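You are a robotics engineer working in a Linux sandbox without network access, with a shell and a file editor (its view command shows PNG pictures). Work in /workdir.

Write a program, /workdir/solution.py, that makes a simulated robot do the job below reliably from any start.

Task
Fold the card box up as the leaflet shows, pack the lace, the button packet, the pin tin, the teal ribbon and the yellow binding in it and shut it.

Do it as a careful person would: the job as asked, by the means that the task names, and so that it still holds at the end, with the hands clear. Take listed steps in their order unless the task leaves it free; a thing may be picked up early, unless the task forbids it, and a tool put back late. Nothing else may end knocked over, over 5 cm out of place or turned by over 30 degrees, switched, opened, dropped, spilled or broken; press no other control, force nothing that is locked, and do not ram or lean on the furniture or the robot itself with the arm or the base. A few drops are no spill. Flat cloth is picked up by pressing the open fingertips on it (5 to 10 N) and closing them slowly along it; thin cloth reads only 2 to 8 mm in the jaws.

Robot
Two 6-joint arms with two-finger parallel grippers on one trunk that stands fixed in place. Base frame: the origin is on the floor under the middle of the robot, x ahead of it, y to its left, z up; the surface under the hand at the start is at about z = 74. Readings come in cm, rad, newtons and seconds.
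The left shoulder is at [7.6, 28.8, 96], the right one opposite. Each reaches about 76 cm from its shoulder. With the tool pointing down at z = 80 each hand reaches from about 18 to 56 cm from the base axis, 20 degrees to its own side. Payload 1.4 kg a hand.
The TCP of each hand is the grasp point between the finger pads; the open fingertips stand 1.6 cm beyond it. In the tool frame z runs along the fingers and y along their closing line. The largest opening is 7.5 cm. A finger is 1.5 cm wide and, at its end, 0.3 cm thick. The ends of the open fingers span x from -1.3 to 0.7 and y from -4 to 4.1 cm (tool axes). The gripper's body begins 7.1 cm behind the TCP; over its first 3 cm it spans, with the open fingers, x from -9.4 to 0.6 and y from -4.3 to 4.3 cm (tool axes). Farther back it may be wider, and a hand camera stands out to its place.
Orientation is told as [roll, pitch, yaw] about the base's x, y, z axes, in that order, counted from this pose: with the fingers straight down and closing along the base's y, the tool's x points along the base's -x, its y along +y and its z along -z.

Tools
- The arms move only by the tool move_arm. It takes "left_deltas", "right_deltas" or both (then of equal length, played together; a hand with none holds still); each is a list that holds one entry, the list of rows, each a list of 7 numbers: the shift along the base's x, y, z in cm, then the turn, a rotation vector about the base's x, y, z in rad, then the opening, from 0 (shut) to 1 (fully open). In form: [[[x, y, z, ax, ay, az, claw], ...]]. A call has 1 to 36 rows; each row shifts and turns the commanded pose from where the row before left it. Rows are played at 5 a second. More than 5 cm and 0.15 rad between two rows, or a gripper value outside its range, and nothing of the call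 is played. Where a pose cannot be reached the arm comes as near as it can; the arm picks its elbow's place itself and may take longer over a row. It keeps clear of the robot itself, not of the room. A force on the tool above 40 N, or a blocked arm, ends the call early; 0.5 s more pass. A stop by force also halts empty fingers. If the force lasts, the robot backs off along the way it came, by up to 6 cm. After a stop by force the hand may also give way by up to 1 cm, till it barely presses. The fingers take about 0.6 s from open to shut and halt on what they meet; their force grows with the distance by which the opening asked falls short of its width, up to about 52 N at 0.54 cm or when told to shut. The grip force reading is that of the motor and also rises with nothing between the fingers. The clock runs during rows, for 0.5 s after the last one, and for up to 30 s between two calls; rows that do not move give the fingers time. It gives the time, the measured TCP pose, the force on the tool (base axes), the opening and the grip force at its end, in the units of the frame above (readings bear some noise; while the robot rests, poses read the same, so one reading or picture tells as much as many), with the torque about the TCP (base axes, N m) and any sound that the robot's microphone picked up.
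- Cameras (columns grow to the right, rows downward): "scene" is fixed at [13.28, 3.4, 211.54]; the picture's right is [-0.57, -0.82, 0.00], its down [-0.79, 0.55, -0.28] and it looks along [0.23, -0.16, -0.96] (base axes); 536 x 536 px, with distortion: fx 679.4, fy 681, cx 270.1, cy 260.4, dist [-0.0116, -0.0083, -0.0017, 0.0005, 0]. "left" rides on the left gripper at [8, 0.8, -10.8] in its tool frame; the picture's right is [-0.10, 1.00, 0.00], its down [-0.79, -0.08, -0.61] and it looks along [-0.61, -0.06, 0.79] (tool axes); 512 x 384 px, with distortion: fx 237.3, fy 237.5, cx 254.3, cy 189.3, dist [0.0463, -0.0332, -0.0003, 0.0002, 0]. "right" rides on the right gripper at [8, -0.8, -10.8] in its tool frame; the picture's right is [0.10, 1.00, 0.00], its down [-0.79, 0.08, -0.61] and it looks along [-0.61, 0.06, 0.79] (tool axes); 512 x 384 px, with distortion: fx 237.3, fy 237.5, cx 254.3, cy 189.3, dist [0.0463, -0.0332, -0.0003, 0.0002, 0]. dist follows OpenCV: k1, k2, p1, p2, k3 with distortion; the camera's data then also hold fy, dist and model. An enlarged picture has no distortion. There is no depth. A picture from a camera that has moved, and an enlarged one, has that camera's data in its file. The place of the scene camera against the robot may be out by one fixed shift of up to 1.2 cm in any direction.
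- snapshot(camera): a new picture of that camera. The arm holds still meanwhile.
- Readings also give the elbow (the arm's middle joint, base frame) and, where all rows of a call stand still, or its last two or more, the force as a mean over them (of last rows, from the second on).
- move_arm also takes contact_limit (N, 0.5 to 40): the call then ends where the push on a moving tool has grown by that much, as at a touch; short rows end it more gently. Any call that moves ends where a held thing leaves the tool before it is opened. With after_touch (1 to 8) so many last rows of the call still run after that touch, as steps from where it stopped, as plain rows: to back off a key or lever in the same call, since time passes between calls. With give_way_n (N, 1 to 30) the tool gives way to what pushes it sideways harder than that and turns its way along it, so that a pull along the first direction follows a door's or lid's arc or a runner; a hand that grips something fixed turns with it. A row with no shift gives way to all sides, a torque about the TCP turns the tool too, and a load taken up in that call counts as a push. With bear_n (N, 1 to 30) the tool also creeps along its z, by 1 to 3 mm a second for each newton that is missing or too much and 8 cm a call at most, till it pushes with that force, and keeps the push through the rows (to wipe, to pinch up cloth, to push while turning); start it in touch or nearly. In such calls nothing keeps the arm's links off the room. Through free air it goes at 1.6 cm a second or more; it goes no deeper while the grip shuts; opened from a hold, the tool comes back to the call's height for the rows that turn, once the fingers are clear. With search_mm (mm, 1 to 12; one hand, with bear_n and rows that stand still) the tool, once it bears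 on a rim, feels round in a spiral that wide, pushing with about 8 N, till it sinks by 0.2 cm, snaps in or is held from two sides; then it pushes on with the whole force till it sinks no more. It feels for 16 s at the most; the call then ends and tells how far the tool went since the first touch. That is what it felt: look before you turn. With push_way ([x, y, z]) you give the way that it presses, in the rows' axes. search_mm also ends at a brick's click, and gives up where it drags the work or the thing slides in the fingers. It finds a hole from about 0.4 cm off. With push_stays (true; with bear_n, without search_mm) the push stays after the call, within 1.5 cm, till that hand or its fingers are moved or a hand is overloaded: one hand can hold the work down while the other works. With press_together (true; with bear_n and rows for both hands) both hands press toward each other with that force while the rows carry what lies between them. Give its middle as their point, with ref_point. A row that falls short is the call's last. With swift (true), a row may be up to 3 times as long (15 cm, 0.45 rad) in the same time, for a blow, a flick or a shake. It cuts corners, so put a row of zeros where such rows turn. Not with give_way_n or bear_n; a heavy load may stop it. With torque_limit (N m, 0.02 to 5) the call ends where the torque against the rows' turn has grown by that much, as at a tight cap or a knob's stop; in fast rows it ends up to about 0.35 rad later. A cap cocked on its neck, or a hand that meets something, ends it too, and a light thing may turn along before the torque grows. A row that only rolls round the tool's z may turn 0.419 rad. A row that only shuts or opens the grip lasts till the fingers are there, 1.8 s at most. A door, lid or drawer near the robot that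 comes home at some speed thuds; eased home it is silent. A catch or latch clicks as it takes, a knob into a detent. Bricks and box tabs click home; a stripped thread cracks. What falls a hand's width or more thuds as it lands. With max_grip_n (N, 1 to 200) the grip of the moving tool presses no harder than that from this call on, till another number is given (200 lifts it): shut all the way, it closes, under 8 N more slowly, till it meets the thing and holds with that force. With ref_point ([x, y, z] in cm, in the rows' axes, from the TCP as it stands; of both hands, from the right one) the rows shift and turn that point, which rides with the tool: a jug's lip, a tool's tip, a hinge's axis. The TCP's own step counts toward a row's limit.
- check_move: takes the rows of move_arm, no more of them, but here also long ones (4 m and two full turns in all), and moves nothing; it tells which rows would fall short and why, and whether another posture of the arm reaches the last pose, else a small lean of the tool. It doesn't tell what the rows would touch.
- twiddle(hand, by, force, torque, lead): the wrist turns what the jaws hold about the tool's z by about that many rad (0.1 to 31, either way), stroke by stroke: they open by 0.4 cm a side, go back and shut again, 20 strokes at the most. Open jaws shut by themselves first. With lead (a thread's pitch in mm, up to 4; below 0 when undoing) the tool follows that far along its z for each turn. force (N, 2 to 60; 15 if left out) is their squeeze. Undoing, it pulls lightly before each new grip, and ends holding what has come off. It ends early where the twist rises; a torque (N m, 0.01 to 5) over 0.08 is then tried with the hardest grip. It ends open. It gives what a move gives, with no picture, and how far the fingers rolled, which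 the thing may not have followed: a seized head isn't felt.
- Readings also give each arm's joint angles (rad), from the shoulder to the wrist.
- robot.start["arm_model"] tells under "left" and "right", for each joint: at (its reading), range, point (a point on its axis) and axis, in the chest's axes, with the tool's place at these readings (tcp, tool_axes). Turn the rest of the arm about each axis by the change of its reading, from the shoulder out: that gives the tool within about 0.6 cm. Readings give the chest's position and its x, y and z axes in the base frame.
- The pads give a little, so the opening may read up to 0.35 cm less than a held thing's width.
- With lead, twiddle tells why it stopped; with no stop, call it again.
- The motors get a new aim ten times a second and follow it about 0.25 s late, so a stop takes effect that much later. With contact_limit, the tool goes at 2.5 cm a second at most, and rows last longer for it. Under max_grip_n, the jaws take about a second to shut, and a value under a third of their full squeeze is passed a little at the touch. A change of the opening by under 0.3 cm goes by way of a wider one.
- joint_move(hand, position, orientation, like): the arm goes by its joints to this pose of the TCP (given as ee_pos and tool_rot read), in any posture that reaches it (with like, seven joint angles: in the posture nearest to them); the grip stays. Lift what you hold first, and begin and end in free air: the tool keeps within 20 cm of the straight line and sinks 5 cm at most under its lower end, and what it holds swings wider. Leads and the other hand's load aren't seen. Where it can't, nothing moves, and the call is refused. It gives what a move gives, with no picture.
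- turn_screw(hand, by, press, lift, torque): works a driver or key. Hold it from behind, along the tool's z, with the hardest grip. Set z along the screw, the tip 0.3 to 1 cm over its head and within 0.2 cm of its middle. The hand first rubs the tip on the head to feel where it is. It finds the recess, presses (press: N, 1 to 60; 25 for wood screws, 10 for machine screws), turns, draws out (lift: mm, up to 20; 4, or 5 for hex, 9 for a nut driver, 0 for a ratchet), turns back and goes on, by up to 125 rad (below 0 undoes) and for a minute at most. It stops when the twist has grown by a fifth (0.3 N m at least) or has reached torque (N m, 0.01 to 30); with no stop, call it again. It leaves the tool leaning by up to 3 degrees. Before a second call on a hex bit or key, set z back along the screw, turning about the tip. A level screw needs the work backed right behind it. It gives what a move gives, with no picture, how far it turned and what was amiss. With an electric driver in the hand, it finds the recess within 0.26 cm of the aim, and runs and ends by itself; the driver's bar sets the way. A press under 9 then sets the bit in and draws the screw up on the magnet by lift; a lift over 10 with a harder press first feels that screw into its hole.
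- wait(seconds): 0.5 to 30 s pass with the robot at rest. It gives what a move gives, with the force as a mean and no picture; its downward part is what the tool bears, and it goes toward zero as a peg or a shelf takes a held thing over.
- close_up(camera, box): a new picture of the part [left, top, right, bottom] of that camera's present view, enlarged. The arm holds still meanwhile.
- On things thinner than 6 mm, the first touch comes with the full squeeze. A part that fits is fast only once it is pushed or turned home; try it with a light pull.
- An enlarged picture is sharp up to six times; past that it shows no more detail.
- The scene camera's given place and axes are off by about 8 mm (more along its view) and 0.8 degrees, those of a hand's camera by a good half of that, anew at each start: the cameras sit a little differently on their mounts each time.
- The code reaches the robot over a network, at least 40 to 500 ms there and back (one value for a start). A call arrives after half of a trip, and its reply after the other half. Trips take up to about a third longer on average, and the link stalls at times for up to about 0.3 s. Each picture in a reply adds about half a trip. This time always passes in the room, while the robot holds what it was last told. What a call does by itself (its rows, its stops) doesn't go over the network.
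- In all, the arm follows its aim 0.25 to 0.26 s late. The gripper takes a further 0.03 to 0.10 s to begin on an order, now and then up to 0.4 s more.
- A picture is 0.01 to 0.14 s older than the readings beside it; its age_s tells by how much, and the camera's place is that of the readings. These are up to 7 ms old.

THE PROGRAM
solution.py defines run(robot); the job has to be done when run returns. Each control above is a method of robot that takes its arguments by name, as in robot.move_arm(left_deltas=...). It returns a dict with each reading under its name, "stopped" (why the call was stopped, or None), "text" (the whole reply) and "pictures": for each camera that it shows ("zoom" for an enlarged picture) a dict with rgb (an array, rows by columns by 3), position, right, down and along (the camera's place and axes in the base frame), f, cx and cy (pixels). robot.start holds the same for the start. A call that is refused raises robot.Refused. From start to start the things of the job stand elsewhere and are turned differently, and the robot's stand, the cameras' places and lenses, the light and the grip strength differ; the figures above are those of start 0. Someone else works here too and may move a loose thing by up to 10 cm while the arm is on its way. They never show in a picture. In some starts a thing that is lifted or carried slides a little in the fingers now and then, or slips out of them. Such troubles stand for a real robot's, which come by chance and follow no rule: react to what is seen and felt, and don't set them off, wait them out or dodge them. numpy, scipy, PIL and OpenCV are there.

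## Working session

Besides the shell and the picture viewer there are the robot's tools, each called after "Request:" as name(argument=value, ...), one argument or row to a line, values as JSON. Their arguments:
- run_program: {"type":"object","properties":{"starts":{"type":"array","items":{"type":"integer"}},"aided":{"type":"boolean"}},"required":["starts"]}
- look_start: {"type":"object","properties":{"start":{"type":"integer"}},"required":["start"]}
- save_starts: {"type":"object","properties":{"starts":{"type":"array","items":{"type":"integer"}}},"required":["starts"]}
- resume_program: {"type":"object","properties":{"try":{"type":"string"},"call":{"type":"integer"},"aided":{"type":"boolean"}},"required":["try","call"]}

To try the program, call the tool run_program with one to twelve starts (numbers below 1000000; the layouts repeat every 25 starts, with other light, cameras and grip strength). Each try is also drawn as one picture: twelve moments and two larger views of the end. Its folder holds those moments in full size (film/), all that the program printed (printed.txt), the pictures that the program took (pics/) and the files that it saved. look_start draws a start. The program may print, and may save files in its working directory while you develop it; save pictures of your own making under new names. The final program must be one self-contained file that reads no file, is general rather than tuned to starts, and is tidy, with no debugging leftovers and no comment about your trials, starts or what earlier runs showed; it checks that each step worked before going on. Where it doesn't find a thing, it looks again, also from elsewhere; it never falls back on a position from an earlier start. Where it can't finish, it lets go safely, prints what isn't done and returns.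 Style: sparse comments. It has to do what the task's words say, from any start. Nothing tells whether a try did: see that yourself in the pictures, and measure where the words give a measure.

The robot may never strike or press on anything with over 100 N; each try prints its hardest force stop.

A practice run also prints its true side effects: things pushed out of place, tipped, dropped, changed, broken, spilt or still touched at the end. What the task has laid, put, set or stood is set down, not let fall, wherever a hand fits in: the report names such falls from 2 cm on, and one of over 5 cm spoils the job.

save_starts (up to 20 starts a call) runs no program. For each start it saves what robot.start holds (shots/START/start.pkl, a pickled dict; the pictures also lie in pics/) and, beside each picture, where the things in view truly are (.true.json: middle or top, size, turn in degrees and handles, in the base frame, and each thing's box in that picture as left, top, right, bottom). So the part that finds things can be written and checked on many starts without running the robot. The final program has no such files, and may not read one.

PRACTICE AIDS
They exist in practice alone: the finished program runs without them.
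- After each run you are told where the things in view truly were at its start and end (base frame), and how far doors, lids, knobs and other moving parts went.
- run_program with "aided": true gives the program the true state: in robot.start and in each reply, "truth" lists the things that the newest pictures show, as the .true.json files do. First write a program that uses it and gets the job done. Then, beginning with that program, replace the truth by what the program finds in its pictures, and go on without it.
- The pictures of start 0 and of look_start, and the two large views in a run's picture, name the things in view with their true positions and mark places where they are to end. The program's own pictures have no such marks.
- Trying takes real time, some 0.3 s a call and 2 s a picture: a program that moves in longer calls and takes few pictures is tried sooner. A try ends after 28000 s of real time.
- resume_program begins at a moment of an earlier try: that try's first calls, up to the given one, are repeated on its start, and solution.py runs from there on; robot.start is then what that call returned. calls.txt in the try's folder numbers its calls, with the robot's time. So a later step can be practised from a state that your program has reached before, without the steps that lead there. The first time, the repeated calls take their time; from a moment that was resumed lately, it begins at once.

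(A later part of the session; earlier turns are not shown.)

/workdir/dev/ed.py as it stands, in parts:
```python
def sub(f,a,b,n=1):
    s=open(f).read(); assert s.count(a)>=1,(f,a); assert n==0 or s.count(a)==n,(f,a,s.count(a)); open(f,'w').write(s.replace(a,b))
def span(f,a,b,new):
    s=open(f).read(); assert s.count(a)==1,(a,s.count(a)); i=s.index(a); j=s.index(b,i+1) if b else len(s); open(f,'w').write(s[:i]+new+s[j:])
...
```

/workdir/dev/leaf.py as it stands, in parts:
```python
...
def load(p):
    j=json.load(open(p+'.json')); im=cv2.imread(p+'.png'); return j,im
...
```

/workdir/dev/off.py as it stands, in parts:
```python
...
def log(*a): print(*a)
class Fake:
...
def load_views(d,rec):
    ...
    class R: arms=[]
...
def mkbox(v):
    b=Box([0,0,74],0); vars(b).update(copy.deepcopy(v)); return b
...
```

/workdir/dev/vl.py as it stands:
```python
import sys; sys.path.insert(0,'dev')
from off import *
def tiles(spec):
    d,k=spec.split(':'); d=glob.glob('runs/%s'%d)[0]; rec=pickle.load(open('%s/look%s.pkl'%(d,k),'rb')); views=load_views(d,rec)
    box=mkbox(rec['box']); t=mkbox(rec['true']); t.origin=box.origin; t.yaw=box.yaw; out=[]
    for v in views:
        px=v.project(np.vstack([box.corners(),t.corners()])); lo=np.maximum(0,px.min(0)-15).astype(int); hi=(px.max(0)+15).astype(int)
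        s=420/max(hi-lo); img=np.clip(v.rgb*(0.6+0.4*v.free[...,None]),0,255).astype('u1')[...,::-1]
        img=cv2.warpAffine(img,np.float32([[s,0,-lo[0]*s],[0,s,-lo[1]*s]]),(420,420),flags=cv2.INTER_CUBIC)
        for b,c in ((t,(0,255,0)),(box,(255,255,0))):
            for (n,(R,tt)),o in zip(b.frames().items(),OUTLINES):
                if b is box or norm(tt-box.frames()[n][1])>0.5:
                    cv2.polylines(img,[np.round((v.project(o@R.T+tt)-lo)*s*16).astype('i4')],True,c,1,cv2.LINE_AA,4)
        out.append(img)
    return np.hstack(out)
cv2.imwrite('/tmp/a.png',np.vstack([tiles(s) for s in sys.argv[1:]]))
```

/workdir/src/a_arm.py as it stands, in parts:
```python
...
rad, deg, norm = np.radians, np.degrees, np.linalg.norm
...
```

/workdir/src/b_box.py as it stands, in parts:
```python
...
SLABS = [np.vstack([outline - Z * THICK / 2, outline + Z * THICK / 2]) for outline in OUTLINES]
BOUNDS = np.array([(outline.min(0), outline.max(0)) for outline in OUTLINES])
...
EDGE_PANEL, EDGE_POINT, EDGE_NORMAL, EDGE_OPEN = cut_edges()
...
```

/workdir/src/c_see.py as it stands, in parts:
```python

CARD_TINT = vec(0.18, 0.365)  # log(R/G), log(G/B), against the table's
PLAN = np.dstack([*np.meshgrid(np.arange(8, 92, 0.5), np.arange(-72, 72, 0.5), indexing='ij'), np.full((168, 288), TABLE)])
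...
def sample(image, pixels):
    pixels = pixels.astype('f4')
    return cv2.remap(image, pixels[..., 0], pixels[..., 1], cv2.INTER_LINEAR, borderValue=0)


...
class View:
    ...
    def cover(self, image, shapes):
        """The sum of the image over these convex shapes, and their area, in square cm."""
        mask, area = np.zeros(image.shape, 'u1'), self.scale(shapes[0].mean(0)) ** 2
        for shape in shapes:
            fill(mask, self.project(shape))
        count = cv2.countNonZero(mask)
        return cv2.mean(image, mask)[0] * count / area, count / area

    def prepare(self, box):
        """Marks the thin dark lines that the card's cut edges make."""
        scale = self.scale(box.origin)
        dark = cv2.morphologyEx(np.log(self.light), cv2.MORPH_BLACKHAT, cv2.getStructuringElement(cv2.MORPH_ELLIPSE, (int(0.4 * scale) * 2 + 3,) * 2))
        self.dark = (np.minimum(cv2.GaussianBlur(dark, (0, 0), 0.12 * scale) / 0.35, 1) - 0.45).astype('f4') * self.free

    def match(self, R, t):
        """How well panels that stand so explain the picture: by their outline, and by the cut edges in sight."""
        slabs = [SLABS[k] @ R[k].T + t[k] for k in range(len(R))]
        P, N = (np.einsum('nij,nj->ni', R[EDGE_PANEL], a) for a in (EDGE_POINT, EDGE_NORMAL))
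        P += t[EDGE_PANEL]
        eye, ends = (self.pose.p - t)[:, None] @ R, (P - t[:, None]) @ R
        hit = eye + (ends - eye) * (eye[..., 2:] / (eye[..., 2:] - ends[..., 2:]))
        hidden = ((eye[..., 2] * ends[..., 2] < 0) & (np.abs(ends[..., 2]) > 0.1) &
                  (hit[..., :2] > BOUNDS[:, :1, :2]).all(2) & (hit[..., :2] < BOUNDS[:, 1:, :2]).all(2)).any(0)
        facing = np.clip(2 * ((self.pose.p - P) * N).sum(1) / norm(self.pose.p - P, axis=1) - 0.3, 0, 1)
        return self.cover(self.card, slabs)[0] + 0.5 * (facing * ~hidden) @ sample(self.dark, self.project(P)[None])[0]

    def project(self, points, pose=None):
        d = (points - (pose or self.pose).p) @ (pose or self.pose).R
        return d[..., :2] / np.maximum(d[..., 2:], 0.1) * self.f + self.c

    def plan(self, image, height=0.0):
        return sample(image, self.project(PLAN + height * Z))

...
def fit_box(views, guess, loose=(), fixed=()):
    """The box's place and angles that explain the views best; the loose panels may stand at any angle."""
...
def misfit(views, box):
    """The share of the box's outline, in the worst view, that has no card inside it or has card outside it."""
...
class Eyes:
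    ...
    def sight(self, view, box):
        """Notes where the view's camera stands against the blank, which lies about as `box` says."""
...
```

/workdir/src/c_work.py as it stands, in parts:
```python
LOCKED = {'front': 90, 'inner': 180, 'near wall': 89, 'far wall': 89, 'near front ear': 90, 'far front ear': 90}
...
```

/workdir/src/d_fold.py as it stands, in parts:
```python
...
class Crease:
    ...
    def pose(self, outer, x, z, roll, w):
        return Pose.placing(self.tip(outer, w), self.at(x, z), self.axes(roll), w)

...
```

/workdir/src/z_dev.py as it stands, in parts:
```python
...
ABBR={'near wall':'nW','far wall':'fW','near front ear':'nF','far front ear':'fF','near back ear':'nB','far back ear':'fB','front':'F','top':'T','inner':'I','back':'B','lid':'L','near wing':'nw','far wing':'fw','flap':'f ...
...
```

View /tmp/a.png

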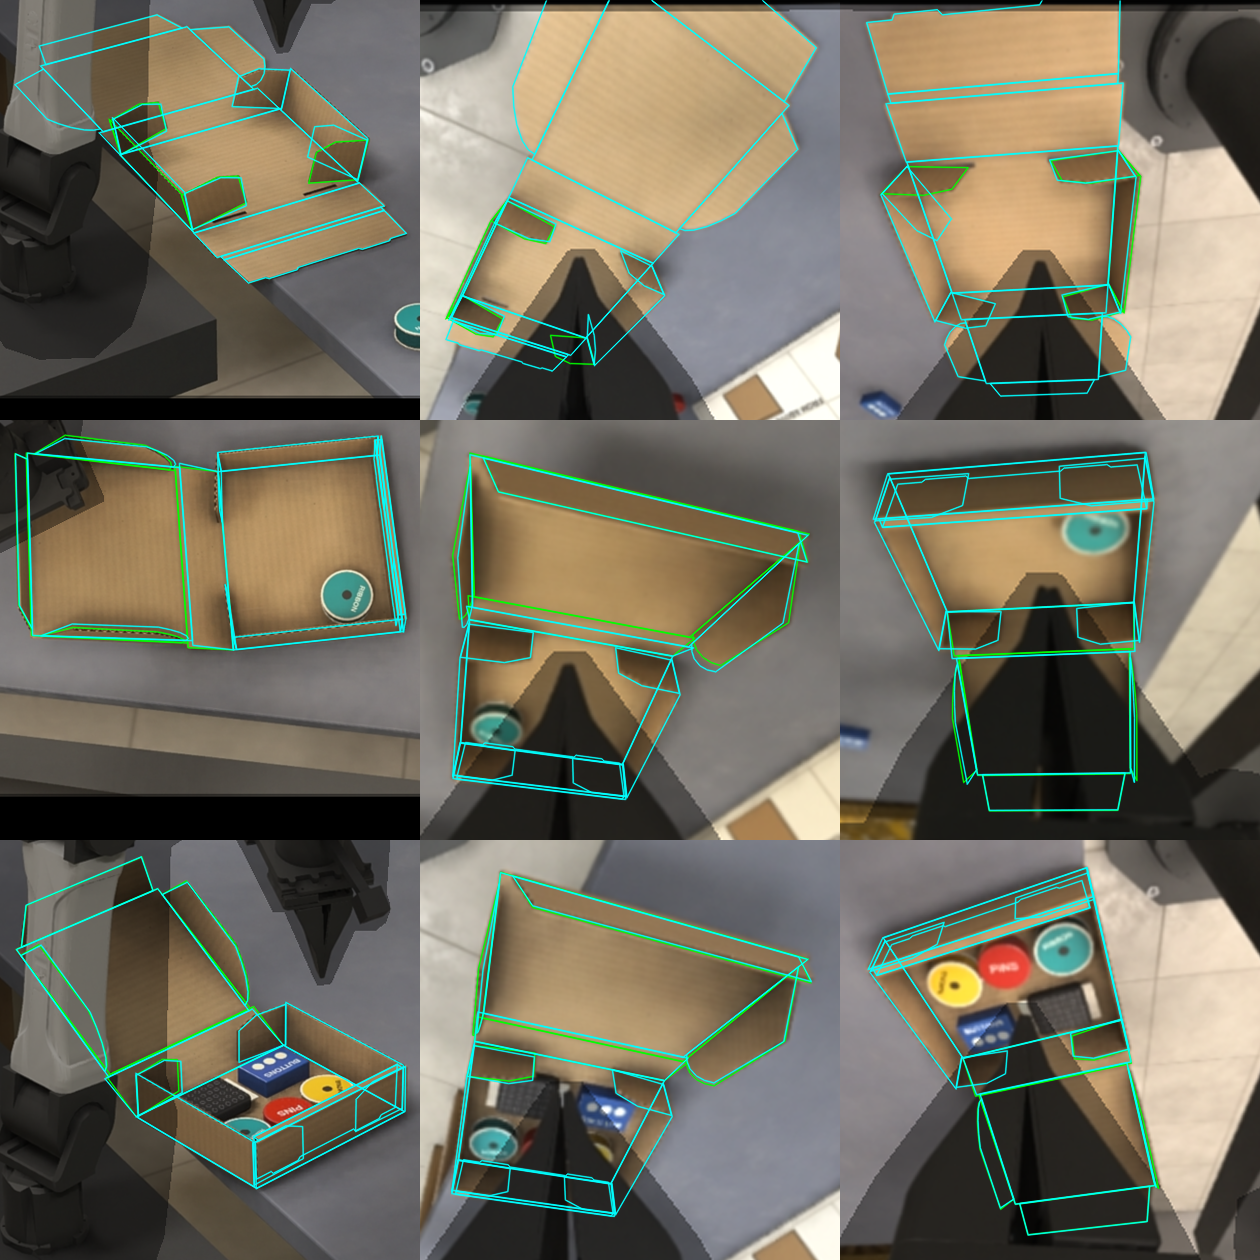

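```bash
cd /workdir && cat > /tmp/e1.py <<'E'
import sys; sys.path.insert(0,'dev')
from ed import *
span(C,'''    def prepare(self, box):''','''    def project(self''','''    def prepare(self, box):
        """Marks the thin dark lines that the card's cut edges make, and the steps in shade between its panels."""
        scale, shade = self.scale(box.origin), np.log(self.light)
        dark = cv2.morphologyEx(shade, cv2.MORPH_BLACKHAT, cv2.getStructuringElement(cv2.MORPH_ELLIPSE, (int(0.4 * scale) * 2 + 3,) * 2))
        dark = np.minimum(cv2.GaussianBlur(dark, (0, 0), 0.12 * scale) / 0.35, 1) - 0.45
        slopes = np.gradient(cv2.GaussianBlur(shade, (0, 0), TUNE['blur'] * scale) * scale)
        self.marks = (np.dstack([dark, *slopes, np.ones_like(dark)]) * self.free[..., None]).astype('f4')

    def match(self, R, t):
        """How well panels that stand so explain the picture: by their outline, and by the cut edges in sight."""
        slabs = [SLABS[k] @ R[k].T + t[k] for k in range(len(R))]
        P, N = (np.einsum('nij,nj->ni', R[EDGE_PANEL], a) for a in (EDGE_POINT, EDGE_NORMAL))
        P += t[EDGE_PANEL]
        eye, ends = (self.pose.p - t)[:, None] @ R, (P - t[:, None]) @ R
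        hit = eye + (ends - eye) * (eye[..., 2:] / (eye[..., 2:] - ends[..., 2:]))
        hidden = ((eye[..., 2] * ends[..., 2] < 0) & (np.abs(ends[..., 2]) > 0.1) &
                  (hit[..., :2] > BOUNDS[:, :1, :2]).all(2) & (hit[..., :2] < BOUNDS[:, 1:, :2]).all(2)).any(0)
        facing = np.clip(2 * ((self.pose.p - P) * N).sum(1) / norm(self.pose.p - P, axis=1) - 0.3, 0, 1)
        pixels = self.project(P)
        (dark, down, right, free), along = sample(self.marks, pixels[None])[0].T, self.project(P + 0.1 * np.cross(N, R[EDGE_PANEL, :, 2])) - pixels
        step = np.minimum(np.abs(right * along[:, 1] - down * along[:, 0]) / (norm(along, axis=1) + 1e-6) / TUNE['cap'], 1) - TUNE['base'] * free
        return self.cover(self.card, slabs)[0] + ~hidden @ (TUNE['dark'] * facing * dark + TUNE['step'] * step)

''')
sub(C,"CARD_TINT = ","TUNE = dict(blur=0.2, cap=0.6, base=0.4, dark=0.5, step=0.4)\nCARD_TINT = ")
E
cat dev/ed.py; python3 /tmp/e1.py; grep -n "def project" -B3 src/c_see.py | head; cat > dev/ev.py <<'E'
import sys; sys.path.insert(0,'dev')
from off import *
cv2.setNumThreads(1)
part=int(sys.argv[1]); variants=eval(sys.argv[2]); pats=sys.argv[3].split(','); every=int(sys.argv[4]) if len(sys.argv)>4 else 1
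def conv(b):
    b.angle['inner']+=b.angle['top']; b.angle['top']=0; return b
files=[f for p in pats for f in sorted(glob.glob('runs/%s/look*.pkl'%p))][::every][part::2]
base=dict(TUNE); res=[]
for f in files:
    rec=pickle.load(open(f,'rb'))
    if not rec['true']: continue
    views=load_views(os.path.dirname(f),rec); t=conv(mkbox(rec['true'])); g=conv(mkbox(rec['guess'])); loose=[n for n in rec['loose'] if n!='top']
    locked=g.angle['front']>85 and t.angle['front']>85 and g.angle['inner']>170 and t.angle['inner']>170
    if locked: g.angle.update(LOCKED)
    row=[]
    for v in variants:
        TUNE.update(base); TUNE.update(v); t0=time.time()
        b=fit_box(views,g,loose,LOCKED if locked else ())
        e={n:b.angle[n]-t.angle[n] for n in ABBR if n in rec['fresh'] and n!='top' and not(locked and n in LOCKED) and (abs(g.angle[n])>3 or n in loose)}
        row.append((e,misfit(views,b),time.time()-t0))
    res.append((f,row))
pickle.dump((variants,res),open('/tmp/ev%d.pkl'%part,'wb'))
E
cat > dev/evs.py <<'E'
import pickle,numpy as np,sys
v,r0=pickle.load(open('/tmp/ev0.pkl','rb')); r=r0+pickle.load(open('/tmp/ev1.pkl','rb'))[1]
G={'wall':lambda n:'wall' in n,'ear':lambda n:'ear' in n,'front':lambda n:n in('front','inner'),'BL':lambda n:n in('back','lid'),'wing':lambda n:'wing' in n,'flap':lambda n:n=='flap'}
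for i,var in enumerate(v):
    print(var,'t %.1f'%np.mean([x[1][i][2] for x in r]))
    print('   ',' | '.join('%s med %.1f p90 %.1f >15: %d/%d'%(g,np.median(e),np.percentile(e,90),(e>15).sum(),len(e)) for g,fn in G.items() if len(e:=np.abs([d for x in r for n,d in x[1][i][0].items() if fn(n)]))))
    if len(sys.argv)>1: print('   ',[(x[0][5:-4],n,round(d)) for x in r for n,d in x[1][i][0].items() if abs(d)>int(sys.argv[1])])
E
ls runs/08[4-7]*/look*.pkl | wc -l
V="[dict(step=0),dict(step=0.4),dict(step=0.8,dark=0.3)]"; time (OMP_NUM_THREADS=1 python3 dev/ev.py 0 "$V" '084*,087*' 2 & OMP_NUM_THREADS=1 python3 dev/ev.py 1 "$V" '084*,087*' 2; wait); python3 dev/evs.py 15
```

```text
def sub(f,a,b,n=1):
    s=open(f).read(); assert s.count(a)>=1,(f,a); assert n==0 or s.count(a)==n,(f,a,s.count(a)); open(f,'w').write(s.replace(a,b))
def span(f,a,b,new):
    s=open(f).read(); assert s.count(a)==1,(a,s.count(a)); i=s.index(a); j=s.index(b,i+1) if b else len(s); open(f,'w').write(s[:i]+new+s[j:])
A,B,C,W,D,L,P,G,Z=['/workdir/src/'+n for n in 'a_arm.py b_box.py c_see.py c_work.py d_fold.py e_lid.py f_pack.py g_job.py z_dev.py'.split()]
112-        step = np.minimum(np.abs(right * along[:, 1] - down * along[:, 0]) / (norm(along, axis=1) + 1e-6) / TUNE['cap'], 1) - TUNE['base'] * free
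113-        return self.cover(self.card, slabs)[0] + ~hidden @ (TUNE['dark'] * facing * dark + TUNE['step'] * step)
114-
115:    def project(self, points, pose=None):
177
{'step': 0} t 0.5
    wall med 1.1 p90 4.5 >15: 0/31 | ear med 1.3 p90 5.0 >15: 3/149 | front med 1.5 p90 12.1 >15: 1/9 | BL med 3.0 p90 9.7 >15: 0/24 | wing med 3.3 p90 4.8 >15: 0/39 | flap med 1.5 p90 15.3 >15: 2/17
    [('087_start14/look30', 'flap', -18), ('087_start19/look28', 'flap', 35), ('084_start0/look11', 'far front ear', 17), ('084_start0/look15', 'inner', 27), ('084_start0/look8', 'near front ear', 108), ('087_start19/look8', 'far front ear', 64)]
{'step': 0.4} t 0.5
    wall med 1.2 p90 2.7 >15: 0/31 | ear med 1.3 p90 3.8 >15: 1/149 | front med 1.4 p90 12.7 >15: 1/9 | BL med 2.8 p90 8.1 >15: 0/24 | wing med 3.0 p90 4.7 >15: 0/39 | flap med 1.5 p90 19.2 >15: 3/17
    [('087_start14/look30', 'flap', -21), ('087_start19/look28', 'near back ear', 17), ('087_start19/look28', 'flap', 31), ('084_start0/look15', 'inner', 21), ('087_start14/look29', 'flap', -18)]
{'step': 0.8, 'dark': 0.3} t 0.5
    wall med 1.8 p90 2.7 >15: 0/31 | ear med 1.5 p90 3.9 >15: 4/149 | front med 2.2 p90 3.9 >15: 0/9 | BL med 3.0 p90 8.0 >15: 0/24 | wing med 3.3 p90 5.7 >15: 0/39 | flap med 1.5 p90 17.2 >15: 2/17
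    [('084_start13/look13', 'near front ear', 15), ('087_start13/look5', 'near back ear', 29), ('087_start19/look28', 'near back ear', 18), ('087_start19/look28', 'flap', 31), ('087_start14/look29', 'flap', -23), ('087_start14/look4', 'near front ear', 34)]
real	1m21.081s
user	2m38.852s
sys	0m0.934s
```

```bash
cd /workdir && python3 dev/vl.py 087_start14:30 087_start19:28 087_start14:19
```

```text
(no output)
```

View /tmp/a.png

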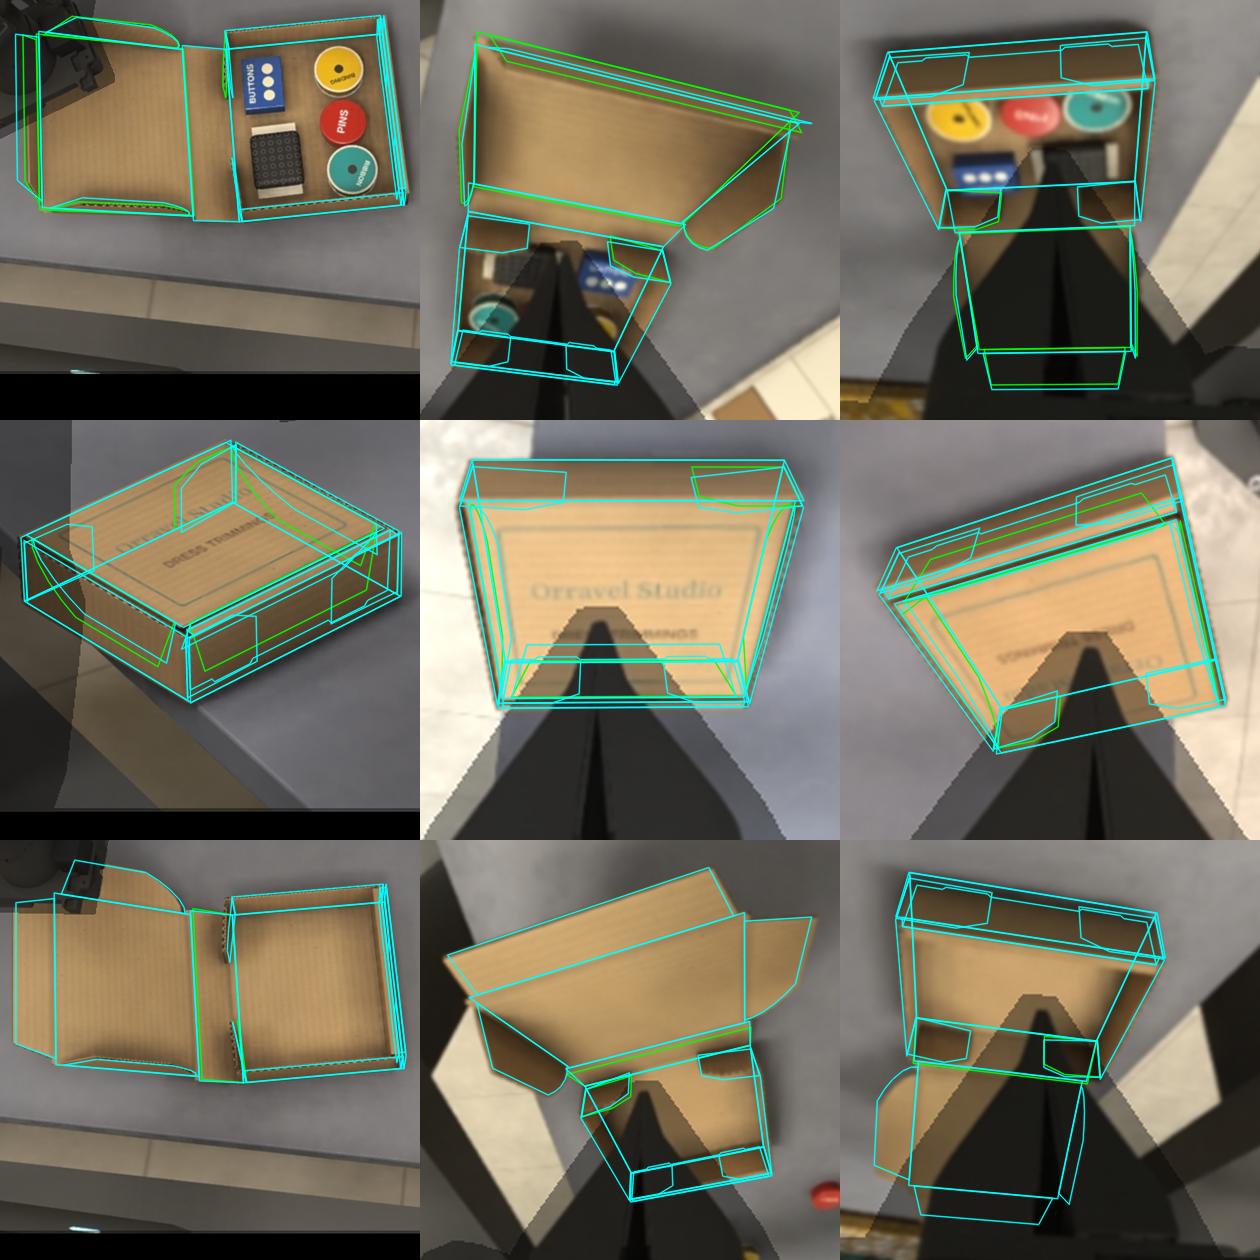

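```bash
cd /workdir && cat src/f_pack.py; awk '/== pack teal ribbon/,/== shut/' runs/087_start19/log.txt | grep -v "look[0-9]" | cut -c1-130 | head -70
```

```text
SLOTS = {'teal ribbon': (-5.35, -2.5), 'pin tin': (0, -2.5), 'yellow binding': (5.35, -2.5), 'lace': (-3.4, 3.8), 'button packet': (4.2, 3.8)}


def packed(item, box):
    u, v, _ = box.local(item.points()).T
    return np.abs(u).max() < 8.6 and -7.0 < v.min() and v.max() < 8.3


class Packer(Hands):
    """Moves the items: out of the way, within reach, or into the box."""

    def pinch(self, p, side, lean, w=0.0):
        """The hand with its pads round this point of the table."""
        R = attitude(side, side, lean)
        return Pose(vec(*(p - finger_section(R, 0.7).mean(0))[:2], p[2] + 0.2 - (R @ lowest(R))[2]), R, w)

    def slot(self, name, lean):
        return self.pinch(self.box.at(*SLOTS[name], THICK), self.box.yaw + 180, lean)

    def room(self, pose, name):
        points = np.vstack([hand_points(pose), pose.at((8.1, 0, -11.9)) - 2 * Z])
        return min([self.box.clearance(points)] + [item.distance(points) for item in self.place.items.values() if item.name != name])

    def grasp(self, item, leans, packing=False):
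        """The best way to take the item: arm, camera side, lean, the width between the pads and the opening."""
        options = []
        for arm, lean in itertools.product(self.rig.arms, leans):
            home, reach = bearing(arm.foot - item.p), arm.slack(self.slot(item.name, lean).shifted(8 * Z)) if packing else 9
            turns = np.arange(-90, 91, 22.5) + home - item.yaw if item.round else (0, 180) if item.size[0] > 6.5 else (0, 90, 180, 270)
            for t, spare in itertools.product(turns, (2.4, 1.2)):
                width = item.size[int(t % 180 == 0)]
                pose = self.pinch(item.p, item.yaw + t, lean, min(OPEN, width + spare))
                slack = min(arm.slack(pose), arm.slack(pose.shifted(5 * Z)), reach - 1)
                if slack > 1:
                    merit = min(slack, 3) + 4 * min(self.room(pose, item.name), 0.8) + spare - lean / 8 - width - abs(wrap(item.yaw + t - home)) / 90
                    options.append((merit - max(0, arm.sign * item.p[1]) / 5, arm, item.yaw + t, lean, width, pose.w))
        return max(options, key=lambda o: o[0])[1:] if options else None

    def sight(self, arm, item, over):
        """Looks at the item from the pose over it; None if it isn't there."""
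        self.rig.travel(arm, over, self.height(arm.pose.p, over.p, 5))
        view = self.place.eyes.view(arm.name)
        found = find_item([view], item.name, norm(PLAN - item.p, axis=2) < 14)
        seen(self.place, found, view, item)
        if found:
            self.place.items[item.name] = found
        return found

    def height(self, a, b, margin):
        """How high the fingertips must go to pass over the box between these points."""
        corners, line = self.box.corners(), np.linspace(a, b, 15)
        near = norm(corners[:, None, :2] - line[:, :2], axis=2).min(1) < 10 + margin
        return max([TABLE + 2.3, *corners[near, 2]]) + margin / 2

    def pick(self, item, leans, packing=False):
        """Takes the item and lifts it a little; gives the arm and the lean."""
        rig = self.rig
        for _ in range(3):
            if not (grasp := self.grasp(item, leans, packing)):
                return None
            arm, side, lean, width, w = grasp
            before, item = item, self.sight(arm, item, self.pinch(item.p, side, lean, OPEN).shifted(6.5 * Z))
            if item is None:
                return None
            swing = 0 if item.round else wrap(item.yaw - before.yaw, 180)
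            pose = self.pinch(item.p + THICK * Z * (self.box.clearance(item.p, above=0) < 0.3), side + swing, lean, w)
            if norm(item.p - before.p) < 2 and abs(swing) < 20 and arm.slack(pose) > 0.3:
                rig.go(arm, pose.shifted(3 * Z), step=2.5, snap=True)
                rig.settle(arm, pose.shifted(3 * Z), 1)
                low = rig.touch(arm, pose.shifted(-0.2 * Z), lowest(pose.R), 1.4)
                trace(arm, lowest(pose.R), 'low')
                if low.p[2] < pose.p[2] + 0.8:
                    pose = pose.shifted((low.p[2] + 0.15 - pose.p[2]) * Z)
                    rig.go(arm, pose)
                    rig.squeeze(arm, 18)
                    log('  picked', item.name, '%.2f of %.1f, level %.2f' % (arm.width, width, low.at(lowest(pose.R))[2] - TABLE))
                    if abs(arm.width - width + 0.1) < 0.55 and rig.go(arm, pose.shifted(1.5 * Z).opened(0), step=1.0):
                        return arm, lean
                    rig.go(arm, pose, snap=True, hold=2)
                rig.let_up(arm, 5)
                return None

    def put(self, arm, pose, width):
        """Carries the held item to the pose and sets it down; False if it is lost on the way."""
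        rig = self.rig
        height = self.height(arm.pose.p, pose.p, 2)
        if gap(arm.bulk(pose), rig.other(arm).bulk(rig.other(arm).pose)) < 8:
            rig.park(rig.other(arm))
        over = pose.shifted((1.2 if self.box.clearance(pose.p) > 9.5 else 2.2) * Z)
        way = rig.route(arm, over, height, 2.5)
        if way and rig.go(arm, *way, step=2.8, swing=0.1) and arm.width > width - 0.7:
            rig.settle(arm, over, 1)
            rig.go(arm, pose.shifted(1.0 * Z), step=1.0)
        else:
            log('  lost or stopped', way is None, arm.width)
            pose = None
        if arm.width > width - 0.7:
            here = arm.pose.opened(0)
            pose = pose or here.shifted((TABLE + 0.2 - here.at(lowest(here.R))[2]) * Z)
            rig.go(arm, rig.touch(arm, pose, lowest(pose.R), 1.4))
            trace(arm, lowest(pose.R), 'put')
        rig.send(arm, [arm.sent.opened(max(1.0, arm.width + 0.95))], snap=True, hold=2)
        rig.let_up(arm, 6)

    def free_spot(self, arm, item, lean):
        """The hand's pose at the nearest free place for the item that the work does not need."""
        place, options = self.place, []
        views = [place.eyes.view('scene'), *place.views[1:]]
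        bare = sum(cv2.blur(view.plan(view.table * view.free), (15, 15)) for view in views)
        bare = bare / np.maximum(0.5, sum(cv2.blur(view.plan(view.free), (15, 15)) for view in views))
        for p in PLAN[::4, ::4][(within((max(place.edge + 7, 28), -56), (56, 54)) & (bare > 0.8))[::4, ::4]]:
            there = Item(item.name, p, bearing(arm.foot - p))
            if all(norm(other.p - p) > 9.5 for other in place.items.values() if other.name != item.name) and not in_the_way(there, place, 1.5):
                pose = self.pinch(p, there.yaw, lean)
                ease = min(arm.slack(pose), arm.slack(self.pinch(p, there.yaw, 15)), 4)
                if ease > 1.5:
                    options.append((3 * ease - norm(p - item.p), pose))
        if not options:
            raise Trouble('no free place for the ' + item.name)
        return max(options, key=lambda o: o[0])[1]

    def draw_near(self, item):
        """Presses two fingertips on an item that lies too far off to be gripped, and draws it toward the arm."""
        rig, arm = self.rig, min(self.rig.arms, key=lambda arm: norm(arm.foot - item.p))
        home = bearing(arm.foot - item.p)
        for lean in range(10, 51, 5):
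            R = attitude(home, home, lean)
            if arm.slack(Pose.placing(lowest(R), item.p + 1.5 * Z, R)) > 1:
                break
        if item := self.sight(arm, item, Pose.placing(lowest(R), item.p + 7 * Z + 4 * heading(home), R, OPEN)):
            pose = Pose.placing(lowest(R), item.p + Item.HEIGHT * Z + 0.7 * heading(home), R, 2.0)
            others = [other.p for other in self.place.items.values() if other.name != item.name]
            pulls = [d * heading(home + a) for d in (5, 9, 13) for a in (-40, -20, 0, 20, 40)]

            def merit(pull):
                line = np.linspace(item.p, item.p + pull, 5)[1:]
                room = min([self.box.clearance(line, above=0) - 5] + [norm(line - p, axis=1).min() - 7.5 for p in others])
                return 5 * min(room, 0.5) - max(44, norm((item.p + pull - arm.foot)[:2])) - norm(pull) / 10
            pull = max(pulls, key=merit)
            rig.go(arm, pose.shifted(2.5 * Z), snap=True)
            pose = rig.touch(arm, pose, lowest(R))
            rig.send(arm, [arm.pushing(pose.shifted(t * pull), lowest(R), 1.5 * t * unit(pull) - 4 * Z) for t in np.linspace(0, 1, 6)], step=1.0, swing=0.06)
            rig.let_up(arm, 5)
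            self.place.items[item.name] = Item(item.name, item.p + pull, item.yaw)

    def set_aside(self, name):
        item, leans = self.place.items[name], (15, 25, 35, 45)
        if not (grasp := self.grasp(item, leans)):
            return self.draw_near(item)
        pose = self.free_spot(grasp[0], item, grasp[2])
        if held := self.pick(item, leans[leans.index(grasp[2]):][:1]):
            arm = held[0]
            self.put(arm, pose if arm is grasp[0] else self.pinch(self.place.items[name].p, bearing(arm.pose.R[:, 0]), held[1]), arm.width)

    def pack(self, name):
        item, leans = self.place.items[name], (15, 22, 30)
        if not self.grasp(item, leans, True):
            return self.set_aside(name)
        if held := self.pick(item, leans, True):
            self.put(held[0], self.slot(name, held[1]), held[0].width)


LID_HOME = Box((39, -9), 11)


def home_of(place):
    """Where the box is best worked on; flat, its near wall either overhangs the table's edge or lies well on the table."""
    if place.tabs >= 2:
        return LID_HOME
    if min(place.box.angle[wall] for wall in SIDES) > 55:
        return Box((38, -8), 0)
    return Box((min(38, place.edge + 11.5) if place.edge > 24.5 else max(38.5, place.edge + 16.3), -8), 0)


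def in_the_way(item, place, margin=0.0):
    """Whether the item lies where the blank slides or the fingers work."""
    box, points, goal = place.box, item.points(), home_of(place)
    way = [Box(box.origin + t * (goal.origin - box.origin), box.yaw + t * (goal.yaw - box.yaw)) for t in (0.2, 0.4, 0.6, 0.8)]
    return (min(b.clearance(points, above=0) for b in (goal, LID_HOME)) < 5 + margin or
            min(b.clearance(points, above=0) for b in way) < 0.7 + margin or box.clearance(points, above=0) < 3 * margin - 0.1)
== pack teal ribbon | call 561 t1245 cpu73 (39.8 -8.8 12) nW89 fW89? nF90 fF90? nB87 fB83? F90 I179 B32? nw85 fw85 fl56
   seen pin tin [ 0.29 -0.31] 
low r tip [ 24.85 -25.87  -0.01] F [ 5.68 -0.8  -4.57] w7.18 lag0.05 0.8 (39.8 -8.8 12) nW89? fW89 nF90? fF90? nB87? fB83 F90 I179
  picked pin tin 4.62 of 4.8, level -0.01
put r tip [  8.54 -28.02   0.15] F [ 2.13 -0.38 -2.12] w4.62 lag0.02 0.2 (39.8 -8.8 12) nW89 fW89 nF90? fF90? nB87 fB83 F90 I179 B
== pack pin tin | call 592 t1299 cpu75 (39.8 -8.8 12) nW89 fW89? nF90 fF90? nB87 fB83? F90 I179 B32? nw85 fw85 fl56
   seen pin tin [ 0.13 -0.14] 
low r tip [  7.91 -27.93  -0.08] F [ 1.92 -0.13 -3.44] w7.20 lag0.04 0.9 (39.8 -8.8 12) nW89? fW89 nF90 fF90? nB87? fB83? F90 I179
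  picked pin tin 4.62 of 4.8, level -0.08
put r tip [-3.09 -3.2   0.43] F [ 0.93  0.06 -1.64] w4.62 lag0.02 0.4 (39.8 -8.8 12) nW89 fW89 nF90 fF90? nB87 fB83 F90 I179 B32 n
== pack pin tin | call 618 t1343 cpu76 (39.8 -8.8 12) nW89 fW89? nF90 fF90? nB87? fB83? F90 I179 B32? nw85 fw85 fl56
   seen yellow binding [ 0.57 -0.57] 
   seen yellow binding [ 0.55 -0.67] 
low r tip [ 13.05 -42.9   -0.04] F [ 2.82 -0.89 -3.29] w7.41 lag0.03 0.9 (39.8 -8.8 12) nW89 fW89? nF90? fF90? nB87 fB83 F90 I179?
  picked yellow binding 4.91 of 5.0, level -0.04
put r tip [ 2.92 -3.31  0.5 ] F [ 1.14  0.2  -1.65] w4.92 lag0.01 0.2 (39.8 -8.8 12) nW89 fW89 nF90 fF90? nB87? fB83 F90 I179 B32 
== pack yellow binding | call 651 t1397 cpu78 (39.8 -9.0 12) nW89? fW89 nF90 fF90 nB87? fB83? F90 I179 B32? nw85 fw85 fl56
   seen lace [ 0.15 -0.05] -1
low l tip [21.73 37.85 -0.2 ] F [ 1.12 -0.49 -2.68] w7.53 lag0.03 0.7 (39.8 -9.0 12) nW89 fW89 nF90? fF90? nB87? fB83 F90 I179 B32
  picked lace 4.98 of 5.0, level -0.20
NOTE ['stopped in row 8 (left hand): the held thing left the tool; the commanded pose is now the measured one']
  lost or stopped False 3.16
adrift left [ 0.05  0.08 -0.04] [-0.1   0.68 -1.09  0.74 -0.    0.03]
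adrift right [-0.02 -0.03  0.17] [-0.09 -0.29 -0.13  0.2  -0.04 -0.09]
== pack lace | call 675 t1441 cpu79 (39.8 -9.0 12) nW89 fW89? nF90 fF90? nB86 fB83? F90 I179 B32? nw85 fw85 fl56
   seen lace [ 0.13 -0.14] -2
low l tip [21.05 37.87 -0.26] F [ 1.06 -0.17 -3.87] w7.44 lag0.02 0.9 (39.8 -9.0 12) nW89 fW89 nF90? fF90? nB86 fB83? F90 I179 B32
  picked lace 4.98 of 5.0, level -0.26
put l tip [-5.51  3.44  0.72] F [ 0.3  -0.25 -0.79] w4.98 lag0.01 0.2 (39.8 -9.0 12) nW89 fW89 nF90? fF90? nB86 fB83 F90 I179 B32 
== pack lace | call 706 t1497 cpu80 (39.7 -8.9 12) nW89 fW89? nF90 fF90? nB84 fB83? F90 I179 B32? nw85 fw85 fl56
   seen button packet [ 0.33 -0.59] 89
   seen button packet [-0.4  -0.16] -2
   seen button packet [-0.35 -0.12] -1
low l tip [34.7  23.44 -0.15] F [ 1.84 -0.33 -2.08] w7.50 lag0.02 0.6 (39.7 -8.9 12) nW89 fW89 nF90? fF90? nB84 fB83 F90 I179 B32 
  picked button packet 5.41 of 5.5, level -0.15
put l tip [ 9.81 52.18  0.09] F [ 1.16  0.28 -1.64] w5.41 lag0.00 0.1 (39.7 -8.9 12) nW89 fW89 nF90? fF90? nB84 fB83 F90 I179 B32 
== pack button packet | call 743 t1557 cpu82 (39.7 -8.9 12) nW89 fW89 nF90 fF90? nB84? fB83? F90 I179 B32? nw85 fw85 fl56
   seen button packet [-0.75 -0.05] -1
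   seen button packet [-0.65 -0.07] -1
low l tip [ 9.74 52.82 -0.15] F [ 1.29  0.13 -7.21] w6.34 lag0.03 1.1 (39.7 -8.9 12) nW89 fW89 nF90? fF90? nB84 fB83 F90 I179 B32 
  picked button packet 3.92 of 4.0, level -0.15
put l tip [2.15 3.14 0.84] F [ 0.31 -0.19 -0.8 ] w3.92 lag0.01 0.2 (39.7 -8.9 12) nW89 fW89 nF90? fF90? nB84 fB83 F90 I179 B32 nw8
== pack button packet | call 774 t1615 cpu83 (39.7 -8.9 12) nW89 fW89? nF90 fF90? nB84 fB83? F90 I179 B32? nw85 fw85 fl56
shut -1 -10 1 10 [np.float64(10.9), np.float64(11.2), np.float64(12.5), np.float64(14.5), np.float64(12.2)]
pushed l tip [-1.33  2.18  8.31] F [ 0.1  -1.39 -3.67] w7.26 lag0.04 1.7 (39.7 -8.9 12) nB90 fB90 B90 L56 nw85? fw85? fl55
  . r tip [-2.19 -7.88 11.28] F [-0.18  0.38 -0.46] w5.41 lag0.01 0.3 (39.7 -8.9 12) nB90 fB90 B90 L59 nw87 fw86? fl63
  . r tip [-2.1  -7.16 10.31] F [-0.05  1.33 -0.89] w4.50 lag0.03 0.6 (39.6 -8.6 11) nB89 fB89 B87 L65 nw87 fw86? fl75
  . r tip [-2.03 -5.89 10.12] F [ 0.29  2.49 -2.19] w4.22 lag0.04 0.9 (39.6 -8.6 11) nB89 fB89 B84 L65 nw87 fw86? fl98
  . r tip [-1.99 -5.48  9.74] F [ 0.45  2.64 -1.91] w3.04 lag0.03 0.8 (39.6 -8.6 11) nB89 fB89 B84 L67 nw87 fw86? fl111
  . r tip [-1.95 -5.74  8.71] F [ 0.52  1.98 -2.24] w3.60 lag0.02 0.5 (39.6 -8.6 11) nB89 fB89 B84 L69 nw87 fw86? fl109
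  . r tip [-1.94 -6.32  7.15] F [ 0.25  1.38 -1.32] w3.14 lag0.01 0.4 (39.6 -8.6 11) nB89 fB89 B85 L75 nw87? fw86? fl111
  . r tip [-1.95 -6.68  6.17] F [ 0.3   1.31 -1.57] w3.41 lag0.01 0.4 (39.6 -8.6 11) nB89 fB89 B86 L78 nw87? fw86? fl107
  . r tip [-1.98 -6.89  5.52] F [ 0.28  1.6  -0.85] w3.41 lag0.01 0.5 (39.6 -8.6 11) nB89 fB89 B86 L82 nw87? fw86? fl101
off r tip [-2.19 -8.11  9.47] F [-0.17 -0.76  1.26] w3.34 lag0.01 0.3 (39.6 -8.4 11) nB89 fB89 B86 L83 nw87? fw86? fl92
flush r tip [-1.41 -5.65  5.57] F [ 0.55  0.29 -2.57] w0.01 lag0.01 0.5 (39.6 -8.4 11) nB89 fB90 B87 L91 nw87? fw86? fl88
flush r tip [-1.42 -5.66  5.12] F [ 0.6   0.33 -2.73] w0.01 lag0.01 0.5 (39.6 -8.4 11) nB90 fB90 B87 L92 nw87? fw86? fl87
flush r tip [-1.42 -5.66  5.12] F [ 0.6   0.33 -2.73] w0.01 lag0.01 0.5 (39.6 -8.4 11) nB90 fB90 B87 L92 nw87? fw86? fl87
== shut lid | call 804 t1680 cpu86 (39.6 -8.4 11) nW89? fW89? nF90 fF90? nB90 fB90 F90 I179 B87 L92 nw88 fw88? fl87
```

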